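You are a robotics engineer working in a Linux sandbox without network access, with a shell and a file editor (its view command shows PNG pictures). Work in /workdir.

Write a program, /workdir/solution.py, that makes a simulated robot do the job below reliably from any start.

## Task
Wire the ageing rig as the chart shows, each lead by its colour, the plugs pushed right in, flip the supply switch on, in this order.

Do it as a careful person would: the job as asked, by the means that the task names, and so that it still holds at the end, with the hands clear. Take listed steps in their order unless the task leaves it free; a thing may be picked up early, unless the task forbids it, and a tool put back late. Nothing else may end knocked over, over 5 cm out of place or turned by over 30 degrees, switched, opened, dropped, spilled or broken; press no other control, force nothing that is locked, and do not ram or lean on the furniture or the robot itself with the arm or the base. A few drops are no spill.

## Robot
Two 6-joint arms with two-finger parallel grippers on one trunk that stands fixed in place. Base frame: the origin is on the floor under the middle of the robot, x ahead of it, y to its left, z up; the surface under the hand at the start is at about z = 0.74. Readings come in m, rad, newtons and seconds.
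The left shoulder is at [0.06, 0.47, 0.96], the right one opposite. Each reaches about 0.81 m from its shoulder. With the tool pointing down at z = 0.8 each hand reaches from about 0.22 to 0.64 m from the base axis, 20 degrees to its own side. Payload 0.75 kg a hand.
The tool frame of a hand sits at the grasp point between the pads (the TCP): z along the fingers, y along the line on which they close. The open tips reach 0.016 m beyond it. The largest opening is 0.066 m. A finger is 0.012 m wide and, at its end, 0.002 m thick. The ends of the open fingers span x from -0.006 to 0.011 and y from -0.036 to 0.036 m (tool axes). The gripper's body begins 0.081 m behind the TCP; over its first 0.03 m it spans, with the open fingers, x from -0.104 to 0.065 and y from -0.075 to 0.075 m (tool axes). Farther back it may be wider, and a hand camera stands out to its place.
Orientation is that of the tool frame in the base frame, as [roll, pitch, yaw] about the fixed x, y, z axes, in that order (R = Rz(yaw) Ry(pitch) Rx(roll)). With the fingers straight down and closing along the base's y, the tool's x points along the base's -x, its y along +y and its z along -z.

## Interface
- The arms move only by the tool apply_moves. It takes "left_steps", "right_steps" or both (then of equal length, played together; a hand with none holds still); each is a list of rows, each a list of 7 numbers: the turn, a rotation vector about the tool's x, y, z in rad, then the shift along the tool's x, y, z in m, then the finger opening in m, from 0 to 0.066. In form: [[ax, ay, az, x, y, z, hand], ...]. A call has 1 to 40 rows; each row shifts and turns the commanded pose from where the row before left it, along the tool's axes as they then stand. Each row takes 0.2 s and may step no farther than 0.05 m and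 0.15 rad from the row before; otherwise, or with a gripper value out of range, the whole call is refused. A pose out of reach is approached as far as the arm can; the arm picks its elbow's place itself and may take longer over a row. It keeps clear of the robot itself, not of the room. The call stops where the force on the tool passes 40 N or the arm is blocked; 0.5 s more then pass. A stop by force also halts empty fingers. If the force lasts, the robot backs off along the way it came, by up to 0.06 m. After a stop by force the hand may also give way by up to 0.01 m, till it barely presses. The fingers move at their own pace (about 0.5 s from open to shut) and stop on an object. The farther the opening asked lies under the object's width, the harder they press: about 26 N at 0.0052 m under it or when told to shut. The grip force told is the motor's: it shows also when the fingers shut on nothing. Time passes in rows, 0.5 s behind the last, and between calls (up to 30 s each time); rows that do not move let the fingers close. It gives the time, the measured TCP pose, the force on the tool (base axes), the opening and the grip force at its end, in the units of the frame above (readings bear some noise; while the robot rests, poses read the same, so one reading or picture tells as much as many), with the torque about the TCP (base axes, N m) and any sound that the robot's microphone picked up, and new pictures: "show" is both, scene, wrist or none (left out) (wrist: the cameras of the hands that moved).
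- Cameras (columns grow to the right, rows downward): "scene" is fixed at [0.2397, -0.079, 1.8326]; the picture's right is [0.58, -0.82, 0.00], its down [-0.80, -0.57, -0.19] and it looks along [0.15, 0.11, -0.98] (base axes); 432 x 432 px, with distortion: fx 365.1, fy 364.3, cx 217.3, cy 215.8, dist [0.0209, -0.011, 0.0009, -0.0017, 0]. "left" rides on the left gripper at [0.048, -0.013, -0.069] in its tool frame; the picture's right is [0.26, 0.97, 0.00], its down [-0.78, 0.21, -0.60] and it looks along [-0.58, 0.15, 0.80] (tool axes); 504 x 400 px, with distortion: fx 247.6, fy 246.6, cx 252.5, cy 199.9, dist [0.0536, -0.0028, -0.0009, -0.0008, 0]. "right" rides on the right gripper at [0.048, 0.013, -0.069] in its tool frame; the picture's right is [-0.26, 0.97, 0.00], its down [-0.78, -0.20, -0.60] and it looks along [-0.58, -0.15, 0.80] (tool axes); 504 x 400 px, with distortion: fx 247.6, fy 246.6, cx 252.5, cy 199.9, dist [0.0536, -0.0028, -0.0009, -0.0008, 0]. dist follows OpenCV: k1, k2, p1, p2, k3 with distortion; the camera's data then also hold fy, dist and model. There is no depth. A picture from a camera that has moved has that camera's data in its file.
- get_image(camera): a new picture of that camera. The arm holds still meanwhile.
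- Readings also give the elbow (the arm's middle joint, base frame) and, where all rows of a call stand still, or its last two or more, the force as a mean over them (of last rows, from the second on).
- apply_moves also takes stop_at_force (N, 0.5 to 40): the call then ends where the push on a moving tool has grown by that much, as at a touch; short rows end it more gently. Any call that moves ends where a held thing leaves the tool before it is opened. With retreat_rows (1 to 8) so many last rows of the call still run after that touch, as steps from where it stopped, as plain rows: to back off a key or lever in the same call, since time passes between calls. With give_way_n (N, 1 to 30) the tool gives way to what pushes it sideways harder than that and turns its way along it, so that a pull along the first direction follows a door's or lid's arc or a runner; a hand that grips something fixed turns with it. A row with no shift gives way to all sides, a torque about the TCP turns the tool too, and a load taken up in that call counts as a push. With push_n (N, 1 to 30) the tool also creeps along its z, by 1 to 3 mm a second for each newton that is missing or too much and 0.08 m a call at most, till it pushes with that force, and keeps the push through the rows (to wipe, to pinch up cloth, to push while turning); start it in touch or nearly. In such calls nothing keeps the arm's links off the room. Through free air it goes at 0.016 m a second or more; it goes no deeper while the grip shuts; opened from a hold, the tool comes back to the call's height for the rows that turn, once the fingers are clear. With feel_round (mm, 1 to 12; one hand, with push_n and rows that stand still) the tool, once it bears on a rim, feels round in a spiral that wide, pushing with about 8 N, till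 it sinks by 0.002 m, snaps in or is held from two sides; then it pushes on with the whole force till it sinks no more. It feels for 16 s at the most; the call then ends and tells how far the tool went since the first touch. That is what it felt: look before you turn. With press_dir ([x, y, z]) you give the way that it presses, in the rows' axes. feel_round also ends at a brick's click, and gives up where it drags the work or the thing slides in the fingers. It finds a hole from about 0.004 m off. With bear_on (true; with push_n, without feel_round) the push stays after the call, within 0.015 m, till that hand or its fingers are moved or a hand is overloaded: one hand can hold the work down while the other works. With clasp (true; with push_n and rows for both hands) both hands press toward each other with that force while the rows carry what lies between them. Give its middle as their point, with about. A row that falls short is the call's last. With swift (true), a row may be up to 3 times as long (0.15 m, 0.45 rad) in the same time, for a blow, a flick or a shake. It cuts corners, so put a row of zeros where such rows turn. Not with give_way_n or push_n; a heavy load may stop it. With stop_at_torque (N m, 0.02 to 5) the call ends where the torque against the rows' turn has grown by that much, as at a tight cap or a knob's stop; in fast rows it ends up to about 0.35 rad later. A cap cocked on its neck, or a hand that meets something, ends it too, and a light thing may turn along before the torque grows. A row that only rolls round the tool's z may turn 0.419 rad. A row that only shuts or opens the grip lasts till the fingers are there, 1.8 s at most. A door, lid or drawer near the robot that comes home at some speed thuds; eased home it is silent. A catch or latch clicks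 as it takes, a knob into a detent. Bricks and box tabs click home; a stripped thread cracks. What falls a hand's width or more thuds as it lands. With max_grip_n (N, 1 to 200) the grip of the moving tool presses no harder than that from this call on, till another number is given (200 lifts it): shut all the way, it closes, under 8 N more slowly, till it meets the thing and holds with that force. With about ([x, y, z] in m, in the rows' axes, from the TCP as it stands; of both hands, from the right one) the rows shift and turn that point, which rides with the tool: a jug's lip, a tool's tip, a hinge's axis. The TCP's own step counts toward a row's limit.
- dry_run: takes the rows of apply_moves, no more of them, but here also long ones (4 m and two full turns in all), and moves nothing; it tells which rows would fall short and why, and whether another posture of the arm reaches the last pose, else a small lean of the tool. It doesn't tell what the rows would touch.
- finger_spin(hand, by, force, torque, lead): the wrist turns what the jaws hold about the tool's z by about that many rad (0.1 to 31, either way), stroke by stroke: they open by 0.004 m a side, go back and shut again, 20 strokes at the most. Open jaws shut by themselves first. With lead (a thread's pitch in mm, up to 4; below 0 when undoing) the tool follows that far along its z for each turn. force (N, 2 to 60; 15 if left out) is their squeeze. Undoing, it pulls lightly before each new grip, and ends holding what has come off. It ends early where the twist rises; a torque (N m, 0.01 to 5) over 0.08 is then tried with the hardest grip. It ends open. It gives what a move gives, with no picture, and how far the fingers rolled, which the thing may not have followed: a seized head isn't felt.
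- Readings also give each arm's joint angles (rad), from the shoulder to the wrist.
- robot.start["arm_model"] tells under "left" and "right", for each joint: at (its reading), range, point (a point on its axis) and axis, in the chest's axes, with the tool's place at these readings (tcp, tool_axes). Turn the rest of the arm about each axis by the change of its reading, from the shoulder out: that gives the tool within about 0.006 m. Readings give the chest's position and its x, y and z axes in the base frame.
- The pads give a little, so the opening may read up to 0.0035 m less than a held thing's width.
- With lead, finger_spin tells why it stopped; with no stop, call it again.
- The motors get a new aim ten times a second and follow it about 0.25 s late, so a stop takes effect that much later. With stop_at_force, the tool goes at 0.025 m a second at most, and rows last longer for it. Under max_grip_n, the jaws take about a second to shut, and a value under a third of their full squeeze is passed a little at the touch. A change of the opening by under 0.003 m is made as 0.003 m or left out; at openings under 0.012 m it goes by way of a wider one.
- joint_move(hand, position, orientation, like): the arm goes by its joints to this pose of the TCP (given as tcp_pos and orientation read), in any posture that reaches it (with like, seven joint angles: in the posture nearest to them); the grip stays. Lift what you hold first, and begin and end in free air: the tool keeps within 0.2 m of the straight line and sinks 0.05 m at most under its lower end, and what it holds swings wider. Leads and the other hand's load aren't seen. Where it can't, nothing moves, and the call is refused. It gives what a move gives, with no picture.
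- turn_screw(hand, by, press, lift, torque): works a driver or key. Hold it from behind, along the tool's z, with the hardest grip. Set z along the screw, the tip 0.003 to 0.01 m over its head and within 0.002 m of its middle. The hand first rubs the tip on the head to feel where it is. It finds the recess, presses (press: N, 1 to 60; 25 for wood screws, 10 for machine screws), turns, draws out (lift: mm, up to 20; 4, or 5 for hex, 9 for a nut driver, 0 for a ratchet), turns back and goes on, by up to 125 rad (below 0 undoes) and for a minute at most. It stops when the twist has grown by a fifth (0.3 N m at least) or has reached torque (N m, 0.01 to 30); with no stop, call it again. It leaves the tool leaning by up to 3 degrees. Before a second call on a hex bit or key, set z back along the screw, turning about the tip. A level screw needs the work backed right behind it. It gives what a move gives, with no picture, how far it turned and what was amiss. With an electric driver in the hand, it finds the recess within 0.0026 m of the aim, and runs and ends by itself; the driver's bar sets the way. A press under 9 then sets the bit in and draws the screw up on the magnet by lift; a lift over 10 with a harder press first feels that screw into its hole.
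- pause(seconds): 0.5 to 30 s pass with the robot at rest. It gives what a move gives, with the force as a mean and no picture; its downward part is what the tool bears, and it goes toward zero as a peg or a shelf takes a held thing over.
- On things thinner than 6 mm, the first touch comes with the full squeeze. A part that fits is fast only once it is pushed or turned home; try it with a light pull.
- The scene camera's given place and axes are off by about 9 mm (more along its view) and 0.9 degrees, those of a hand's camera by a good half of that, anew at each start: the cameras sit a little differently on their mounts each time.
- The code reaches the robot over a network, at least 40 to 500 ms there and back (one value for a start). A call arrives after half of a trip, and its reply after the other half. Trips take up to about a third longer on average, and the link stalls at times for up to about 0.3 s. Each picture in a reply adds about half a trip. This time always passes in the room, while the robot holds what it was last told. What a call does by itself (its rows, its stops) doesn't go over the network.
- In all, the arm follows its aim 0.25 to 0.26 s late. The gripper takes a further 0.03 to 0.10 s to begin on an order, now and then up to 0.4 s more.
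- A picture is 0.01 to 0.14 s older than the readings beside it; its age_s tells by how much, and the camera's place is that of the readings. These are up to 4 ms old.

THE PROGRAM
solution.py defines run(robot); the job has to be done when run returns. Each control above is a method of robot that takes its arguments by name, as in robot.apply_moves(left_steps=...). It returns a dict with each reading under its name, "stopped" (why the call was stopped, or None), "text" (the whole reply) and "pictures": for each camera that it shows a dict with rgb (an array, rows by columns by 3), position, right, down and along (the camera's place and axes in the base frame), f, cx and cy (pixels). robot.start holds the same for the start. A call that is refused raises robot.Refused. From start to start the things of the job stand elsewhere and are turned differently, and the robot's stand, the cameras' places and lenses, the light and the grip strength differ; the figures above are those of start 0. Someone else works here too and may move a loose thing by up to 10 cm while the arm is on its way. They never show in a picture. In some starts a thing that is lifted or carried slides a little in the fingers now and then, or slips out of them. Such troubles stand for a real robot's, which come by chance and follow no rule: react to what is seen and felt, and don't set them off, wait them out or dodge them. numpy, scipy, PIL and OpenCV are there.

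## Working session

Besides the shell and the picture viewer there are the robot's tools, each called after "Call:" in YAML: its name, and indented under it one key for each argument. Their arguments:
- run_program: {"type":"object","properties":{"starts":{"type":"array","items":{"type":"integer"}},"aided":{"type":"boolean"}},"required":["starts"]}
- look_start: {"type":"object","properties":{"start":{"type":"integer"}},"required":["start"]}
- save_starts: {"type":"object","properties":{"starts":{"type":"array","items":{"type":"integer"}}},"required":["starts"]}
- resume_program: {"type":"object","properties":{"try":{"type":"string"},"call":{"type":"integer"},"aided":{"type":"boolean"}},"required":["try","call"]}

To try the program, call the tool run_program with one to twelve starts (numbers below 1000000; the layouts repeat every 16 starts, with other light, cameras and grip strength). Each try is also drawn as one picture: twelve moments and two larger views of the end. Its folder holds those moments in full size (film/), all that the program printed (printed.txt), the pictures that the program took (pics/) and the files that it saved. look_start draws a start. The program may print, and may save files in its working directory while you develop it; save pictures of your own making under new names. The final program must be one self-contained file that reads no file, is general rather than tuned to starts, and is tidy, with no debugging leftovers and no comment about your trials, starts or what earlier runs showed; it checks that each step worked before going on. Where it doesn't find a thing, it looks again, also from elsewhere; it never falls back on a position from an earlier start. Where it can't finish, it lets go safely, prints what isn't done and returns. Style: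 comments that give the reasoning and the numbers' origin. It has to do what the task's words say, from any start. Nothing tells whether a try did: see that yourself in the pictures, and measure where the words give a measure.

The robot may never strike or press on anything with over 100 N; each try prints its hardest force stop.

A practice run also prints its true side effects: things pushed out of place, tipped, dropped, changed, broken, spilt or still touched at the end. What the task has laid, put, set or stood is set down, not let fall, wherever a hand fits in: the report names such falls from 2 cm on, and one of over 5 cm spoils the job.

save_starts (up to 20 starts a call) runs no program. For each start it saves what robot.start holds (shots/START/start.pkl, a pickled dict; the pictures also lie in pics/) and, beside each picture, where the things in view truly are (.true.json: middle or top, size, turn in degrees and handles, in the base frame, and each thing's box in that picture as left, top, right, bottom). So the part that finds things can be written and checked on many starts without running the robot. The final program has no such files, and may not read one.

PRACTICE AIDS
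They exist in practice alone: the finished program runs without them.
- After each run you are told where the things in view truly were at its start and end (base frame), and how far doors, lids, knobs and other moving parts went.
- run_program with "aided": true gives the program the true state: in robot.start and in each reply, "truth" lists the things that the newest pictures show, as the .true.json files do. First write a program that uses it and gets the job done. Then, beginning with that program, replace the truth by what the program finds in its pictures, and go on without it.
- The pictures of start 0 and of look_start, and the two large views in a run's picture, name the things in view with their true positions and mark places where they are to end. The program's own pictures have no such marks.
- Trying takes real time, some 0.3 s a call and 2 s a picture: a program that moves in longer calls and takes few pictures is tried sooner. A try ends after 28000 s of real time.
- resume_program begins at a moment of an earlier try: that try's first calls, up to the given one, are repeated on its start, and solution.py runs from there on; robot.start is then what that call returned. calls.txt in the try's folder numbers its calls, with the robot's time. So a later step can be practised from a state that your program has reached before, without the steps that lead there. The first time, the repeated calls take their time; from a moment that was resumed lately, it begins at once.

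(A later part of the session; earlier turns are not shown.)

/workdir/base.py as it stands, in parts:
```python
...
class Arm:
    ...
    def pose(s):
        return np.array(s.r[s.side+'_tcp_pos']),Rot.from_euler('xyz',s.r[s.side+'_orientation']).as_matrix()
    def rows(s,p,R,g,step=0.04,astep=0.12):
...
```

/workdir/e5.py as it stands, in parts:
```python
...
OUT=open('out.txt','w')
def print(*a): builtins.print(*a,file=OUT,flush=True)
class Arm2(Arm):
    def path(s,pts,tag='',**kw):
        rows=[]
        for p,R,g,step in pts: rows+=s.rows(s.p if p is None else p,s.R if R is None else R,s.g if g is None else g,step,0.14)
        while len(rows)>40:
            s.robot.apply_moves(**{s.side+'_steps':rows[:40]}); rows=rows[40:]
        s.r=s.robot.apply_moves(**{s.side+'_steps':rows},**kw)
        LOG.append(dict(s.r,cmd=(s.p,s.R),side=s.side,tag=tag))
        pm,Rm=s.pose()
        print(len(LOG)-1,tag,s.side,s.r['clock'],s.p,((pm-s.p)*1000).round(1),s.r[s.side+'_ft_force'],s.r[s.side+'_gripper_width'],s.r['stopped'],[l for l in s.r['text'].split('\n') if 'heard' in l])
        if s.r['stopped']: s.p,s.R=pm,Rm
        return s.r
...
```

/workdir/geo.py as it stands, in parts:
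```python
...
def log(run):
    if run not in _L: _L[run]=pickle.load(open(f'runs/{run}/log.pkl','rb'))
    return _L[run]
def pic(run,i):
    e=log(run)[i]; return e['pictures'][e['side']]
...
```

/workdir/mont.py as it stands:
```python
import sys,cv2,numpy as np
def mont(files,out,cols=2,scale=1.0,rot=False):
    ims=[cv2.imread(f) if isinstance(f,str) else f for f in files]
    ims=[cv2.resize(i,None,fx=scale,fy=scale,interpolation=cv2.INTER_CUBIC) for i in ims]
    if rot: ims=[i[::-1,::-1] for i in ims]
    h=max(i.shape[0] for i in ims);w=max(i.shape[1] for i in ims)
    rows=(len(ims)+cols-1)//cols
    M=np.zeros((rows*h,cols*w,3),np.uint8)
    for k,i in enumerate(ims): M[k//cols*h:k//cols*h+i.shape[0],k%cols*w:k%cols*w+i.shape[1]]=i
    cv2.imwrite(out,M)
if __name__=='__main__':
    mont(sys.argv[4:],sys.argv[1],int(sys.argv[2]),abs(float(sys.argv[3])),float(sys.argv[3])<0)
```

View /workdir/v/a.png

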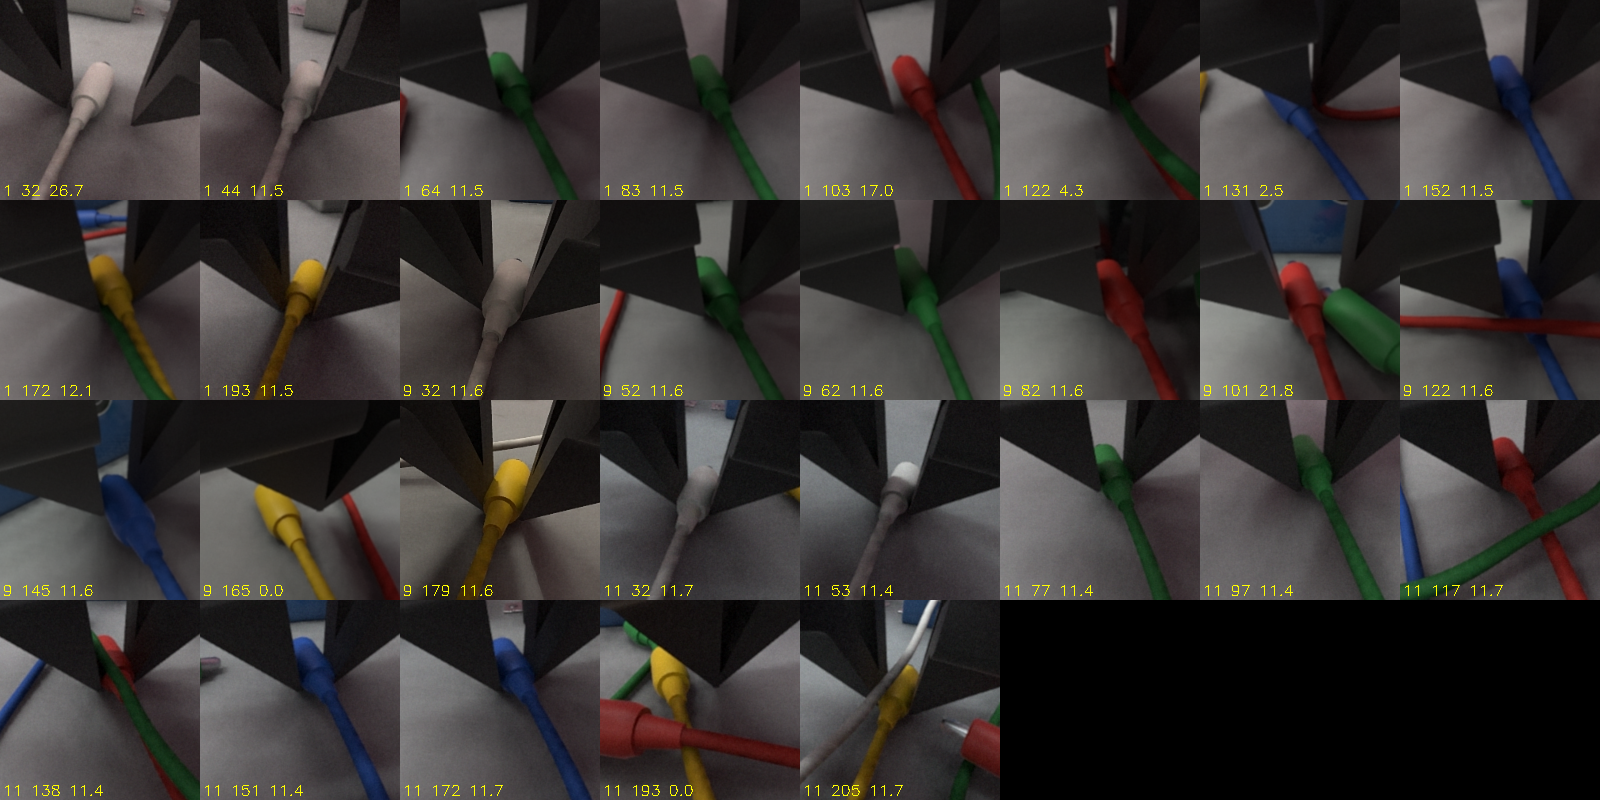

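```bash
cd /workdir
python3 - <<'E'
from geo import *
for i in (67,68,70,72,74,76,78):
    e=log('006_start11')[i];print(e['right_joint angles'],[l for l in e['text'].split('\n') if not l.startswith(('left_','right_','chest','clock','right joints'))])
import collections,re
C=collections.Counter()
for run in ['006_start1','006_start9','006_start11']:
    for e in log(run):
        for l in e['text'].split('\n'):
            if not l.startswith(('left_','right_','chest','clock')): C[re.sub(r'[-\d.]+','#',l)]+=1
for k in C: print(C[k],k)
print(e.keys())
for run in ['006_start1','006_start9','006_start11']:
    Lg=log(run)
    for i,e in enumerate(Lg):
        if e['tag']=='touch':
            col=Lg[i-1]['tag'].split()[1];s=Lg[i-1]['tag'][4:]
            j=i-1
            while j<i+1 or Lg[j]['tag']=='push':
                f=Lg[j];t=min([t for t in f['truth'] if t['name']==col+' plug'],key=lambda t:np.linalg.norm(np.subtract(t['centre'],f[f['side']+'_tcp_pos'])))
                s+=' | %d %d %d y%d t%d F%d'%(*np.round(np.array(t['centre'])*1000),t['yaw']+90,t['tilt']-90,f[f['side']+'_ft_force'][0])+'*'*('snap' in f['text']);j+=1
            print(s)
E
```

```text
[0.483, 0.302, 0.0, 2.33, -0.248, 0.07, 0.321] []
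[0.483, 0.347, 0.0, 2.334, -0.44, 0.028, 0.503] ["right hand out of reach, approached as far as the arm can: row 1 (row 1: the arm can't take that pose from this posture; short by 0.005 m and 0.0 rad)"]
[0.475, 0.361, 0.0, 2.334, -0.529, 0.012, 0.579] []
[0.469, 0.367, 0.0, 2.335, -0.539, 0.005, 0.585] []
[0.469, 0.368, 0.0, 2.335, -0.559, 0.014, 0.607] ["right hand out of reach, approached as far as the arm can: row 1 (row 1: the arm can't take that pose from this posture; short by 0.004 m and 0.0 rad)"]
[0.469, 0.375, 0.0, 2.334, -0.586, 0.01, 0.637] ["right hand out of reach, approached as far as the arm can: row 1 (row 1: the arm can't take that pose from this posture; short by 0.003 m and 0.0 rad)"]
[0.475, 0.148, 0.0, 2.347, -0.052, 0.234, 0.106] []
427 right joints allow a turn about the tool's z of: [#, #]
196 left joints allow a turn about the tool's z of: [#, #]
448 stops so far: #, the hardest at # N
3 stopped in row # (left hand): the force on the tool passed its limit at # N (the readings are from after the stop); the commanded pose is now the measured one
11 heard: snap
7 stopped in row # (right hand): the force on the tool passed its limit at # N (the readings are from after the stop); the commanded pose is now the measured one
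2 heard: pop
1 stopped in row # (right hand): the arm was blocked; the commanded pose is now the measured one
3 right hand out of reach, approached as far as the arm can: row # (row #: joint # at its end (# is at the shoulder); short by # m and # rad)
7 right hand out of reach, approached as far as the arm can: row # (row #: the arm can't take that pose from this posture; short by # m and # rad)
2 right hand out of reach, approached as far as the arm can: row # (row #: the arm is stretched; short by # m and # rad)
dict_keys(['stopped', 'text', 'clock', 'left_tcp_pos', 'left_orientation', 'left_ft_force', 'left_ft_torque', 'left_gripper_width', 'left_gripper_force', 'left_joint angles', 'left_elbow', 'right_tcp_pos', 'right_orientation', 'right_ft_force', 'right_ft_torque', 'right_gripper_width', 'right_gripper_force', 'right_joint angles', 'right_elbow', "right joints allow a turn about the tool's z of", 'chest position', 'chest axes', 'stops so far', 'truth', 'pictures', 'cmd', 'side', 'tag'])
white OUT | 506 240 777 y0 t1 F-8 | 510 240 775 y1 t3 F-14 | 512 240 775 y1 t4 F-21 | 513 240 775 y0 t4 F-24 | 517 240 776 y-1 t-1 F-28*
green 4 | 505 -76 776 y0 t1 F-8 | 509 -74 773 y-4 t7 F-15 | 510 -74 772 y-5 t9 F-27 | 511 -74 772 y-5 t11 F-24 | 511 -74 772 y-5 t12 F0
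green C | 505 -301 776 y0 t2 F-8 | 510 -302 774 y-2 t5 F-16 | 511 -303 774 y-2 t5 F-20 | 512 -303 774 y-2 t5 F-27 | 517 -303 776 y0 t-1 F-25*
red B | 505 -246 776 y0 t-1 F-8 | 510 -247 775 y-1 t2 F-14 | 512 -247 775 y-1 t3 F-23 | 517 -247 776 y0 t-1 F-18*
blue 3 | 504 -32 777 y1 t20 F-11 | 509 -29 775 y0 t21 F-14 | 509 -27 775 y-2 t23 F-25 | 510 -26 774 y-6 t25 F-34 | 511 -25 774 y-11 t28 F-5
blue D | 504 -357 775 y0 t0 F-7 | 510 -358 775 y-1 t1 F-16 | 512 -358 775 y-2 t2 F-20 | 516 -359 777 y-1 t-3 F-18*
yellow A | 505 -191 775 y1 t0 F-8 | 508 -188 778 y2 t11 F-15 | 508 -188 778 y2 t13 F-19 | 508 -188 778 y4 t14 F-28 | 508 -189 778 y5 t13 F-30
yellow 2 | 504 9 776 y0 t-1 F-11 | 509 8 774 y1 t5 F-15 | 511 8 774 y0 t5 F-26 | 512 8 773 y-1 t9 F-33 | 512 8 773 y-2 t9 F-1
white IN | 505 106 776 y0 t2 F-8 | 509 105 775 y0 t2 F-14 | 512 105 775 y0 t2 F-19 | 517 105 775 y0 t2 F-21*
green C | 505 -302 777 y1 t10 F-8 | 509 -303 772 y0 t9 F-14 | 510 -304 773 y0 t9 F-21 | 511 -304 773 y0 t9 F-26 | 511 -304 773 y0 t9 F-35
red B | 505 -246 775 y0 t21 F-7 | 508 -245 774 y0 t20 F-14 | 509 -245 774 y0 t21 F-22 | 509 -245 772 y2 t25 F-28 | 510 -245 771 y3 t28 F-33
red 1 | 505 52 776 y0 t-2 F-12 | 507 57 775 y1 t-2 F-16 | 508 58 774 y1 t-1 F-28 | 507 61 768 y3 t12 F9
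blue 3 | 505 -31 777 y0 t1 F-10 | 507 -27 773 y2 t3 F-14 | 508 -26 773 y1 t2 F-28 | 507 -25 772 y1 t2 F2
blue D | 505 -358 777 y1 t1 F-7 | 510 -359 776 y0 t1 F-17 | 512 -359 776 y1 t1 F-13 | 512 -359 776 y0 t0 F-15 | 513 -359 776 y0 t-1 F-17
yellow 2 | 505 10 776 y0 t-1 F-9 | 508 8 776 y1 t-1 F-18 | 512 9 776 y1 t-1 F-19 | 517 9 776 y1 t-1 F-30*
white IN | 505 106 777 y0 t0 F-10 | 508 105 775 y0 t3 F-16 | 511 105 774 y-1 t5 F-23 | 512 105 774 y-1 t6 F-28 | 517 105 775 y-1 t3 F-34*
white OUT | 505 240 776 y0 t-3 F-9 | 510 239 775 y1 t2 F-14 | 512 240 775 y1 t2 F-18 | 517 240 777 y0 t-2 F-21*
green 4 | 505 -74 776 y0 t0 F-9 | 508 -74 774 y-2 t4 F-17 | 511 -74 774 y-2 t5 F-20 | 512 -74 774 y-3 t6 F3
green C | 505 -301 776 y0 t1 F-8 | 510 -303 774 y-1 t4 F-15 | 512 -303 774 y-1 t4 F-21 | 517 -303 776 y2 t-1 F-20*
red B | 505 -246 775 y0 t-1 F-8 | 508 -245 774 y0 t2 F-15 | 511 -247 775 y1 t3 F-20 | 513 -247 775 y1 t2 F-25 | 517 -247 777 y0 t-3 F-29*
blue 3 | 505 -31 776 y0 t0 F-11 | 507 -27 774 y0 t0 F-15 | 508 -26 774 y-1 t0 F-30 | 507 -25 772 y-1 t3 F2
blue D | 505 -357 776 y-1 t0 F-8 | 510 -358 775 y-2 t2 F-16 | 512 -358 775 y-2 t3 F-15 | 513 -358 775 y-1 t2 F-24 | 517 -359 777 y-1 t-2 F-27*
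yellow 2 | 507 11 775 y-1 t-1 F-11 | 508 9 774 y-1 t3 F-18 | 512 9 774 y-1 t5 F-22 | 512 9 773 y-2 t8 F-3
```

```bash
cd /workdir && ls && cat geo.py && cat base.py && cat e5.py
```

```text
base.py
e1.py
e2.py
e3.py
e4.py
e5.py
geo.py
kin_.py
m1.py
mont.py
pics
pp.py
runs
shots
solution.py
start0
v
import numpy as np, cv2, json, pickle
from scipy.spatial.transform import Rotation as Rot
from scipy.optimize import least_squares
np.set_printoptions(precision=4, suppress=True, linewidth=160)
class Cam:
    def __init__(s,d):
        s.p=np.array(d['position'],float); R=np.column_stack([d['right'],d['down'],d['along']])
        u,_,vt=np.linalg.svd(R); s.R=u@vt
        s.K=np.array([[d['f'],0,d['cx']],[0,d.get('fy',d['f']),d['cy']],[0,0,1.]]); s.D=np.array(d.get('dist',[0]*5),float); s.rgb=d.get('rgb')
    def proj(s,P,R=None,p=None):
        R=s.R if R is None else R; p=s.p if p is None else p
        Q=(np.asarray(P,float)-p)@R
        x,y=Q[...,0]/Q[...,2],Q[...,1]/Q[...,2]
        k1,k2,p1,p2,k3=s.D; r=x*x+y*y; g=1+r*(k1+r*(k2+r*k3))
        return np.stack([s.K[0,0]*(x*g+2*p1*x*y+p2*(r+2*x*x))+s.K[0,2],s.K[1,1]*(y*g+p1*(r+2*y*y)+2*p2*x*y)+s.K[1,2]],-1)
    def ray(s,uv):
        q=cv2.undistortPoints(np.asarray(uv,float).reshape(-1,1,2),s.K,s.D).reshape(-1,2)
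        v=np.c_[q,np.ones(len(q))]@s.R.T
        return v/np.linalg.norm(v,axis=1)[:,None]
    def warp(s,o,a,b,w,h):
        P=np.array(o)+np.arange(w)[None,:,None]*np.array(a)+np.arange(h)[:,None,None]*np.array(b)
        return cv2.remap(s.rgb,s.proj(P).astype(np.float32),None,cv2.INTER_CUBIC)
from mont import mont
_L={}
def log(run):
    if run not in _L: _L[run]=pickle.load(open(f'runs/{run}/log.pkl','rb'))
    return _L[run]
def pic(run,i):
    e=log(run)[i]; return e['pictures'][e['side']]
class Kin:
    def __init__(s,st,side):
        m=st['arm_model'][side]; s.idx=[0,1,3,4,5,6]
        s.at=np.array(m['at'])[s.idx]; s.pt=np.array(m['point'])[s.idx]+st['chest position']; s.ax=np.array(m['axis'])[s.idx]
        s.ax/=np.linalg.norm(s.ax,axis=1)[:,None]
        s.tcp=np.array(m['tcp'])+st['chest position']; s.R=Rot.from_matrix(np.array(m['tool_axes']).T).as_matrix()
    def fk(s,q):
        R=np.eye(3);t=np.zeros(3);A=[];P=[]
        E=Rot.from_rotvec(s.ax*(q-s.at)[:,None]).as_matrix()
        for j in range(6):
            A.append(R@s.ax[j]);P.append(R@s.pt[j]+t)
            t=t+R@(s.pt[j]-E[j]@s.pt[j]);R=R@E[j]
        p=R@s.tcp+t;A=np.array(A)
        return p,R@s.R,np.vstack([np.cross(A,p-np.array(P)).T,A.T])
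import numpy as np, cv2, pickle, time
from scipy.spatial.transform import Rotation as Rot
np.set_printoptions(precision=4, suppress=True, linewidth=160)
DOWN=np.diag([-1.,1,-1])
def rot(ax,a): return Rot.from_euler(ax,a,degrees=True).as_matrix()
def toolR(yaw=0,tilt=0,roll=0):
    return rot('z',yaw)@rot('x',roll)@rot('y',-tilt)@DOWN
LOG=[]
class Arm:
    def __init__(s,robot,side):
        s.robot,s.side=robot,side
        s.r=robot.start
        s.p,s.R=s.pose(); s.g=robot.start[side+'_gripper_width']
    def pose(s):
        return np.array(s.r[s.side+'_tcp_pos']),Rot.from_euler('xyz',s.r[s.side+'_orientation']).as_matrix()
    def rows(s,p,R,g,step=0.04,astep=0.12):
        p=np.array(p,float)
        rv=Rot.from_matrix(s.R.T@R).as_rotvec()
        n=max(1,int(np.ceil(max(np.linalg.norm(p-s.p)/step,np.linalg.norm(rv)/astep))))
        d=(p-s.p)/n; out=[]; Rc=s.R
        for i in range(n):
            out.append([*map(float,rv/n),*map(float,Rc.T@d),float(g)]); Rc=Rc@Rot.from_rotvec(rv/n).as_matrix()
        s.p,s.R,s.g=p,R,g
        return out
    def go(s,p=None,R=None,g=None,step=0.04,still=0,tag='',**kw):
        rows=s.rows(s.p if p is None else p,s.R if R is None else R,s.g if g is None else g,step)
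        rows+=[[0,0,0,0,0,0,float(s.g)]]*still
        s.r=s.robot.apply_moves(**{s.side+'_steps':rows},**kw)
        pm,Rm=s.pose()
        print(len(LOG),tag,s.side,'t',s.r['clock'],'cmd',s.p,'err',(pm-s.p)*1000,np.degrees(Rot.from_matrix(Rm@s.R.T).as_rotvec()).round(2),'F',s.r[s.side+'_ft_force'],'w',s.r[s.side+'_gripper_width'],s.r['stopped'])
        LOG.append(dict(s.r,cmd=(s.p,s.R),side=s.side,tag=tag))
        return s.r
def dump(): pickle.dump(LOG,open('log.pkl','wb'))
KP=np.array([80,290,330,80,160,10.])
SY=dict(zip(['OUT','IN','1','2','3','4','A','B','C','D'],[.24,.106,.052,.01,-.032,-.074,-.19,-.246,-.302,-.358]))
import builtins
OUT=open('out.txt','w')
def print(*a): builtins.print(*a,file=OUT,flush=True)
class Arm2(Arm):
    def path(s,pts,tag='',**kw):
        rows=[]
        for p,R,g,step in pts: rows+=s.rows(s.p if p is None else p,s.R if R is None else R,s.g if g is None else g,step,0.14)
        while len(rows)>40:
            s.robot.apply_moves(**{s.side+'_steps':rows[:40]}); rows=rows[40:]
        s.r=s.robot.apply_moves(**{s.side+'_steps':rows},**kw)
        LOG.append(dict(s.r,cmd=(s.p,s.R),side=s.side,tag=tag))
        pm,Rm=s.pose()
        print(len(LOG)-1,tag,s.side,s.r['clock'],s.p,((pm-s.p)*1000).round(1),s.r[s.side+'_ft_force'],s.r[s.side+'_gripper_width'],s.r['stopped'],[l for l in s.r['text'].split('\n') if 'heard' in l])
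        if s.r['stopped']: s.p,s.R=pm,Rm
        return s.r
    def go(s,p=None,R=None,g=None,step=0.048,**kw): return s.path([(p,R,g,step)],**kw)
def run(robot):
    try: run2(robot)
    finally: dump()
def run2(robot):
    L,R=Arm2(robot,'left'),Arm2(robot,'right')
    t0=time.time()
    park={L:[0.3,0.33,0.98],R:[0.3,-0.36,0.98]}
    R.go(park[R],toolR(0,-15),show='wrist',tag='table')
    L.go([0.38,0.08,1.05],toolR(-10,40),show='wrist',tag='chart')
    for A,ps in ((L,[(.33,.08,.98,0,-15,0),(.38,.05,.88,0,20,0),(.42,.0,.83,-20,25,0),(.42,.2,.84,-35,25,0),(.49,.106,.80,0,25,0),(.45,.08,.86,10,0,0),(.40,.17,.86,0,20,0),(.49,.24,.80,0,25,0),(.43,.27,.85,-25,10,10),(.33,.28,.98,0,-15,0)]),
                 (R,[(.33,-.08,.98,0,-15,0),(.38,-.05,.88,0,20,0),(.42,-.1,.83,25,25,0),(.49,.052,.80,0,25,25),(.49,-.032,.80,0,25,10),(.45,-.13,.86,0,0,0),(.40,-.25,.86,0,20,0),(.49,-.246,.80,0,25,0),(.43,-.37,.85,30,10,-10),(.49,-.358,.80,0,25,0),(.33,-.28,.98,0,-15,0)])):
        for p in ps: A.go(p[:3],toolR(*p[3:]),show='wrist',tag='table' if p[2]>.95 else 'cal')
    last=[R]
    def plugs(name):
        for e in LOG[::-1]:
            T=[t for t in e['truth'] if t['name']==name+' plug']
            if T: return T
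    def pick(A,t,col):
        c=np.array(t['centre']); yaw=(t['yaw']+90+90)%180-90; d=rot('z',yaw)[:,0]
        print('pick',col,t)
        A.path([([*A.p[:2],max(A.p[2],.85)],None,.066,.048),(c+[-.02,0,.11],toolR(0,-10),None,.048)],show='wrist',tag='look '+col)
        c=c-0.007*d; c[2]=0.7465
        A.go(c+[0,0,0.035],toolR(yaw,25),g=0.034,show='wrist',tag='pre '+col)
        A.go(c+[0,0,0.018],tag='down')
        for k in range(8):
            A.go(A.p-[0,0,0.003]+(c-A.pose()[0])*[.5,.5,0],tag='down')
            if A.r[A.side+'_ft_force'][2]>8 or A.r['stopped']: break
        A.go(g=0,tag='shut '+col,show='wrist')
        A.go(A.p+[0,0,0.07]-d*0.01,step=0.03,tag='lift '+col,show='wrist')
    def held(A,col):
        p=A.pose()[0]
        t=min(plugs(col),key=lambda t:np.linalg.norm(t['centre']-p)); print('   ',t['centre'],t['yaw'],t['tilt']); return np.array(t['centre']),t['yaw']+90
    def insert(A,col,k):
        S=np.array([0.517,SY[k],0.776]); roll={'1':25,'2':15,'3':5}.get(k,0) if A is R else {'2':-15,'3':-25}.get(k,0)
        A.go([0.46,S[1],0.82],toolR(0,25,roll),step=0.035,tag='front '+col+' '+k);c,yaw=held(A,col)
        if np.linalg.norm(c-A.p)>0.05: print('LOST'); A.go(g=.066); return
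        A.go(A.p+S-c+[-.04,0,-.005],R=toolR(-yaw,25,roll),show='wrist',tag='app '+col+' '+k)
        for back in (0.028,0.019,0.012):
            c,yaw=held(A,col); A.go(A.p+S-[back,0,0]-c,step=0.008,show='wrist',tag='app '+col+' '+k)
        c,yaw=held(A,col)
        A.go(A.p+S-c-[0.003,0,0],step=0.004,tag='touch');held(A,col)
        K=Kin(robot.start,A.side)
        J=K.fk(np.array(A.r[A.side+'_joint angles'])[K.idx])[2]
        u=J@((J.T@np.array([1,0,0,0,-0.01,0]))/KP)
        p0,R0=A.p,A.R
        for F in (12,20,26):
            A.go(p0+u[:3]*F,Rot.from_rotvec(u[3:]*F).as_matrix()@R0,step=0.006,tag='push');c,_=held(A,col)
            if 'snap' in A.r['text'] or A.r['stopped']: break
        builtins.print(col,k,F,'snap' in A.r['text'],c)
        A.path([(*A.pose(),None,0.01),(None,None,0.026,1)],tag='open '+col+' '+k,show='wrist')
        A.go(A.p-A.R[:,2]*0.08,tag='back '+col+' '+k,show='both');held(A,col)
    for col,k,A,which in (('white','IN',L,-1),('white','OUT',L,1),('green','4',R,1),('green','C',R,-1),('red','B',R,-1),('red','1',R,1),('blue','3',R,1),('blue','D',R,-1),('yellow','A',R,-1),('yellow','2',L,1)):
        O=R if A is L else L
        if np.linalg.norm(O.p-park[O])>0.1: O.go(park[O],toolR(0,-15),g=.066,show='both',tag='table')
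        elif k=='IN': O.go(show='scene',tag='x')
        T=[t for t in plugs(col) if t['centre'][2]<0.765]
        if not T: print('NONE',col); continue
        t=max(T,key=lambda t:which*t['centre'][1])
        if abs((t['yaw']+180)%180-90)>50 and t['centre'][0]>.45 or t['centre'][1]*(1 if A is R else -1)>.05: builtins.print('skip',t); continue
        pick(A,t,col); insert(A,col,k)
    L.go([0.40,0.17,0.88],toolR(0,10),g=.066,show='both',tag='end')
    L.go([0.53,0.24,0.88],toolR(0,20),show='both',tag='switch')
    R.go([0.40,-0.25,0.88],toolR(0,10),g=.066,show='both',tag='end')
    builtins.print(time.time()-t0)
```

```bash
cd /workdir && cat mont.py && ls runs && ls runs/006_start1 && head -c 3000 runs/006_start1/out.txt
```

```text
import sys,cv2,numpy as np
def mont(files,out,cols=2,scale=1.0,rot=False):
    ims=[cv2.imread(f) if isinstance(f,str) else f for f in files]
    ims=[cv2.resize(i,None,fx=scale,fy=scale,interpolation=cv2.INTER_CUBIC) for i in ims]
    if rot: ims=[i[::-1,::-1] for i in ims]
    h=max(i.shape[0] for i in ims);w=max(i.shape[1] for i in ims)
    rows=(len(ims)+cols-1)//cols
    M=np.zeros((rows*h,cols*w,3),np.uint8)
    for k,i in enumerate(ims): M[k//cols*h:k//cols*h+i.shape[0],k%cols*w:k%cols*w+i.shape[1]]=i
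    cv2.imwrite(out,M)
if __name__=='__main__':
    mont(sys.argv[4:],sys.argv[1],int(sys.argv[2]),abs(float(sys.argv[3])),float(sys.argv[3])<0)
002_start19
003_start1
003_start19
004_start19
005_start1
005_start19
005_start2
005_start4
006_start1
006_start11
006_start13
006_start4
006_start6
006_start9
calls.txt
film
film.png
log.pkl
out.txt
pics
printed.txt
solution.py
0 table right 1.8 [ 0.3  -0.36  0.98] [ 0.6  2.1 -0.4] [8.6, 2.6, 1.1] 0.066 None []
1 chart left 4.1 [0.38 0.08 1.05] [-1.9  0.5  2.5] [2.1, -4.5, 4.3] 0.066 None []
2 table left 6.5 [0.33 0.08 0.98] [0.4 1.8 1.2] [-10.4, 11.4, -4.4] 0.066 None []
3 cal left 8.8 [0.38 0.05 0.88] [ 0.8 -1.7  5.7] [0.0, -0.5, 2.3] 0.066 None []
4 cal left 10.6 [0.42 0.   0.83] [-2.3  0.9 -0.9] [-7.2, 11.7, 1.8] 0.066 None []
5 cal left 12.7 [0.42 0.2  0.84] [ 2.1 -1.7 -6. ] [8.5, -7.1, -3.7] 0.066 None []
6 cal left 14.8 [0.49  0.106 0.8  ] [-2.   0.8  0.1] [-8.1, 8.9, 1.4] 0.066 None []
7 cal left 16.7 [0.45 0.08 0.86] [-2.8  0.3  0.4] [-12.2, 11.9, 0.0] 0.066 None []
8 cal left 18.4 [0.4  0.17 0.86] [ 0.5 -1.  -6.2] [7.7, -8.5, -2.6] 0.066 None []
9 cal left 20.1 [0.49 0.24 0.8 ] [-3.6  0.  -1.2] [-8.1, 5.9, 3.7] 0.066 None []
10 cal left 22.0 [0.43 0.27 0.85] [ 0.5 -2.9 -6. ] [10.1, -6.2, -5.1] 0.066 None []
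11 table left 24.1 [0.33 0.28 0.98] [-2.4  0.5 -6.9] [0.1, 0.4, -5.9] 0.066 None []
12 table right 26.4 [ 0.33 -0.08  0.98] [-3.2 -0.1  0. ] [-8.2, -10.4, -3.0] 0.066 None []
13 cal right 28.5 [ 0.38 -0.05  0.88] [0.2 3.7 6.7] [0.7, 1.4, 4.2] 0.066 None []
14 cal right 30.4 [ 0.42 -0.1   0.83] [ 0.7 -1.4 -8.6] [7.6, 10.7, -4.9] 0.066 None []
15 cal right 32.5 [0.49  0.052 0.8  ] [ 2.5 -0.8  0.7] [-10.4, -12.5, 2.9] 0.066 None []
16 cal right 34.1 [ 0.49  -0.032  0.8  ] [  0.9   0.2 -13.2] [11.3, 13.8, -5.6] 0.066 None []
17 cal right 36.0 [ 0.45 -0.13  0.86] [ 0.4 -0.4 -9.3] [8.2, 7.8, -4.5] 0.066 None []
18 cal right 37.7 [ 0.4  -0.25  0.86] [-2.9  4.  -2.7] [7.4, 6.7, -3.4] 0.066 None []
19 cal right 39.5 [ 0.49  -0.246  0.8  ] [-4.8 -0.5  1.1] [-7.1, -5.0, 3.1] 0.066 None []
20 cal right 41.6 [ 0.43 -0.37  0.85] [ 0.6  3.4 -3.4] [9.3, 3.2, -4.4] 0.066 None []
21 cal right 43.8 [ 0.49  -0.358  0.8  ] [-3.4  2.6 -0.5] [-7.5, -2.3, 3.7] 0.066 None []
22 table right 46.1 [ 0.33 -0.28  0.98] [-0.7 -1.3 -8.1] [1.1, 0.7, -5.8] 0.066 None []
23 x right 47.5 [ 0.33 -0.28  0.98] [-1.4 -0.4 -6.3] [2.5, 1.2, -4.8] 0.066 None []
pick white {'name': 'white plug', 'centre': [0.422, 0.203, 0.746], 'size': [0.013, 0.013, 0.046], 'yaw': -102.0, 'tilt': 90, 'foot_top_z': [0.74, 0.753]}
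24 look white left 49.6 [0.402 0.203 0.856] [-3.3  0.1  0.9] [-8.3, 6.6, 1.7] 0.066 None []
25 pre white left 51.7 [0.4152 0.2045 0.7815] [ 2.6 -3.6  5.7] [1.6, -1.7, 3.6] 0.0341 None []
26 down left 53.0 [0.4152 0.2045 0.7645] [ 2.4 -3.4  6.1] [1.7, -1.7, 3.2] 0.0341 None []
27 down left 54.1 [0.4139 0.2061 0.7615] [ 3.  -4.6  5.4] [0.5, -1.6, 4.2] 0.0341 None []
28 down left 55.2 [0.4131 0.2076 0.7585] [ 2.5 -4.7  5.3] [1.0, -2.4, 3.4] 0.0341 None []
29 down left 56.3 [0.4128 0.2084 0.7555] [ 2.5 -5.2  5.9] [1.1, -2.7, 3.8] 0.0341 None []
30 down left 57.5 [0.4128 0.209  0.7525] [ 2.2 -5.3  6.4] [-0.8, -1.2, 4.4] 0.0341 None []
31 down left 58.6 [0.4128 0.2094 0.7495] [ 2.4 -5.9  9.3] [-5.5, 1.9, 14.5] 0.0344 None []
32 shut white left 59.7 [0.4128 0.2094 0.7495] [ 3.1 -4.   9.3] [-1.9, 2.
```

```bash
cd /workdir && python3 -c "
from geo import *
L=log('006_start1')
print([(i,e['tag']) for i,e in enumerate(L) if e.get('pictures')][:200])
ims=[pic('006_start1',i)['rgb'][...,::-1] for i in (1,2,3,4,5,6,7,8,9,10,11,12)]
mont(ims,'v/a.png',4,0.9,True)
"
```

```text
[(0, 'table'), (1, 'chart'), (2, 'table'), (3, 'cal'), (4, 'cal'), (5, 'cal'), (6, 'cal'), (7, 'cal'), (8, 'cal'), (9, 'cal'), (10, 'cal'), (11, 'table'), (12, 'table'), (13, 'cal'), (14, 'cal'), (15, 'cal'), (16, 'cal'), (17, 'cal'), (18, 'cal'), (19, 'cal'), (20, 'cal'), (21, 'cal'), (22, 'table'), (23, 'x'), (24, 'look white'), (25, 'pre white'), (32, 'shut white'), (33, 'lift white'), (36, 'look white'), (37, 'pre white'), (44, 'shut white'), (45, 'lift white'), (47, 'app white OUT'), (48, 'app white OUT'), (49, 'app white OUT'), (50, 'app white OUT'), (55, 'open white OUT'), (56, 'back white OUT'), (57, 'table'), (58, 'look green'), (59, 'pre green'), (64, 'shut green'), (65, 'lift green'), (67, 'app green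 4'), (68, 'app green 4'), (69, 'app green 4'), (70, 'app green 4'), (75, 'open green 4'), (76, 'back green 4'), (77, 'look green'), (78, 'pre green'), (83, 'shut green'), (84, 'lift green'), (86, 'app green C'), (87, 'app green C'), (88, 'app green C'), (89, 'app green C'), (94, 'open green C'), (95, 'back green C'), (96, 'look red'), (97, 'pre red'), (103, 'shut red'), (104, 'lift red'), (106, 'app red B'), (107, 'app red B'), (108, 'app red B'), (109, 'app red B'), (113, 'open red B'), (114, 'back red B'), (115, 'look red'), (116, 'pre red'), (122, 'shut red'), (123, 'lift red'), (126, 'look blue'), (127, 'pre blue'), (131, 'shut blue'), (132, 'lift blue'), (134, 'app blue 3'), (135, 'app blue 3'), (136, 'app blue 3'), (137, 'app blue 3'), (142, 'open blue 3'), (143, 'back blue 3'), (144, 'look blue'), (145, 'pre blue'), (152, 'shut blue'), (153, 'lift blue'), (155, 'app blue D'), (156, 'app blue D'), (157, 'app blue D'), (158, 'app blue D'), (162, 'open blue D'), (163, 'back blue D'), (164, 'look yellow'), (165, 'pre yellow'), (172, 'shut yellow'), (173, 'lift yellow'), (175, 'app yellow A'), (176, 'app yellow A'), (177, 'app yellow A'), (178, 'app yellow A'), (183, 'open yellow A'), (184, 'back yellow A'), (185, 'table'), (186, 'look yellow'), (187, 'pre yellow'), (193, 'shut yellow'), (194, 'lift yellow'), (196, 'app yellow 2'), (197, 'app yellow 2'), (198, 'app yellow 2'), (199, 'app yellow 2'), (204, 'open yellow 2'), (205, 'back yellow 2'), (206, 'end'), (207, 'switch'), (208, 'end')]
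```

View /workdir/v/a.png

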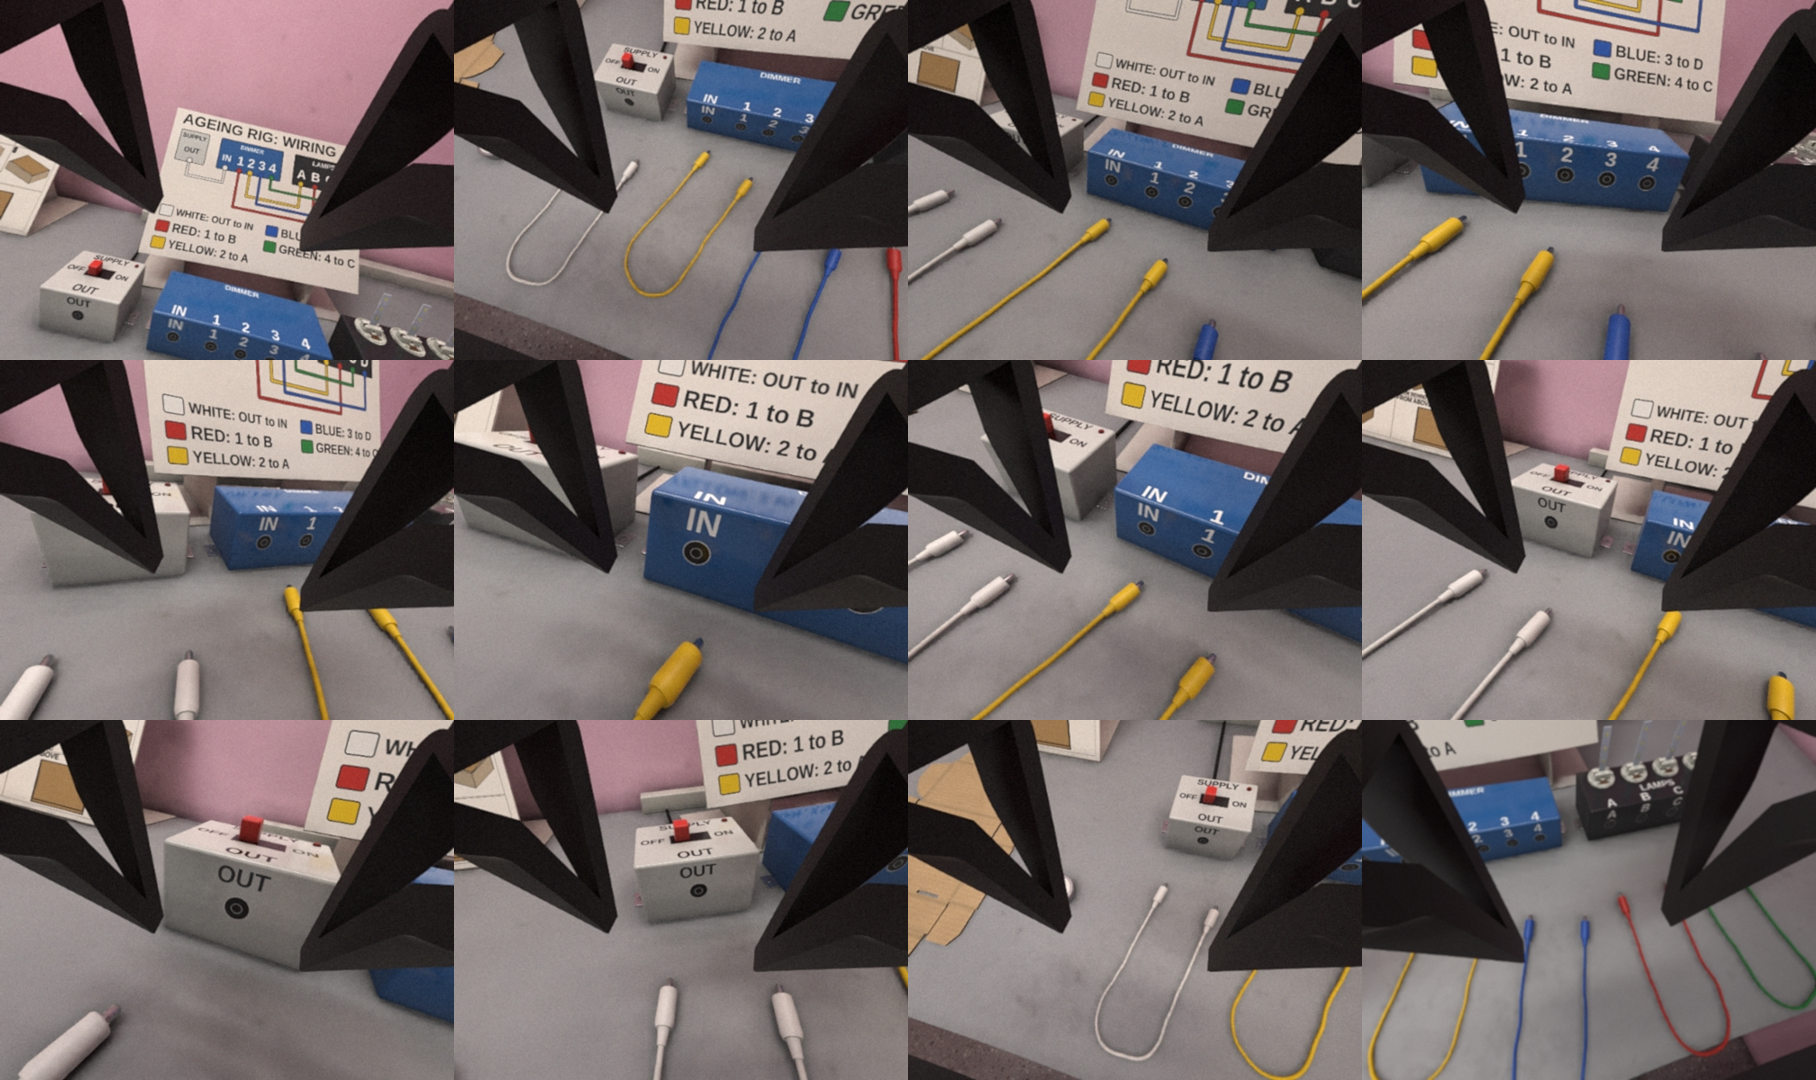

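```bash
cd /workdir && python3 -c "
from geo import *
ims=[pic('006_start1',i)['rgb'][...,::-1] for i in (13,14,15,16,17,18,19,20,21,206,207,208)]
mont(ims,'v/a.png',4,0.9,True)
ims=[pic('006_start1',i)['rgb'][...,::-1] for i in (58,59,64,65,67,68,69,70,75,76,48,50)]
mont(ims,'v/b.png',4,0.9,True)
"
```

```text
(no output)
```

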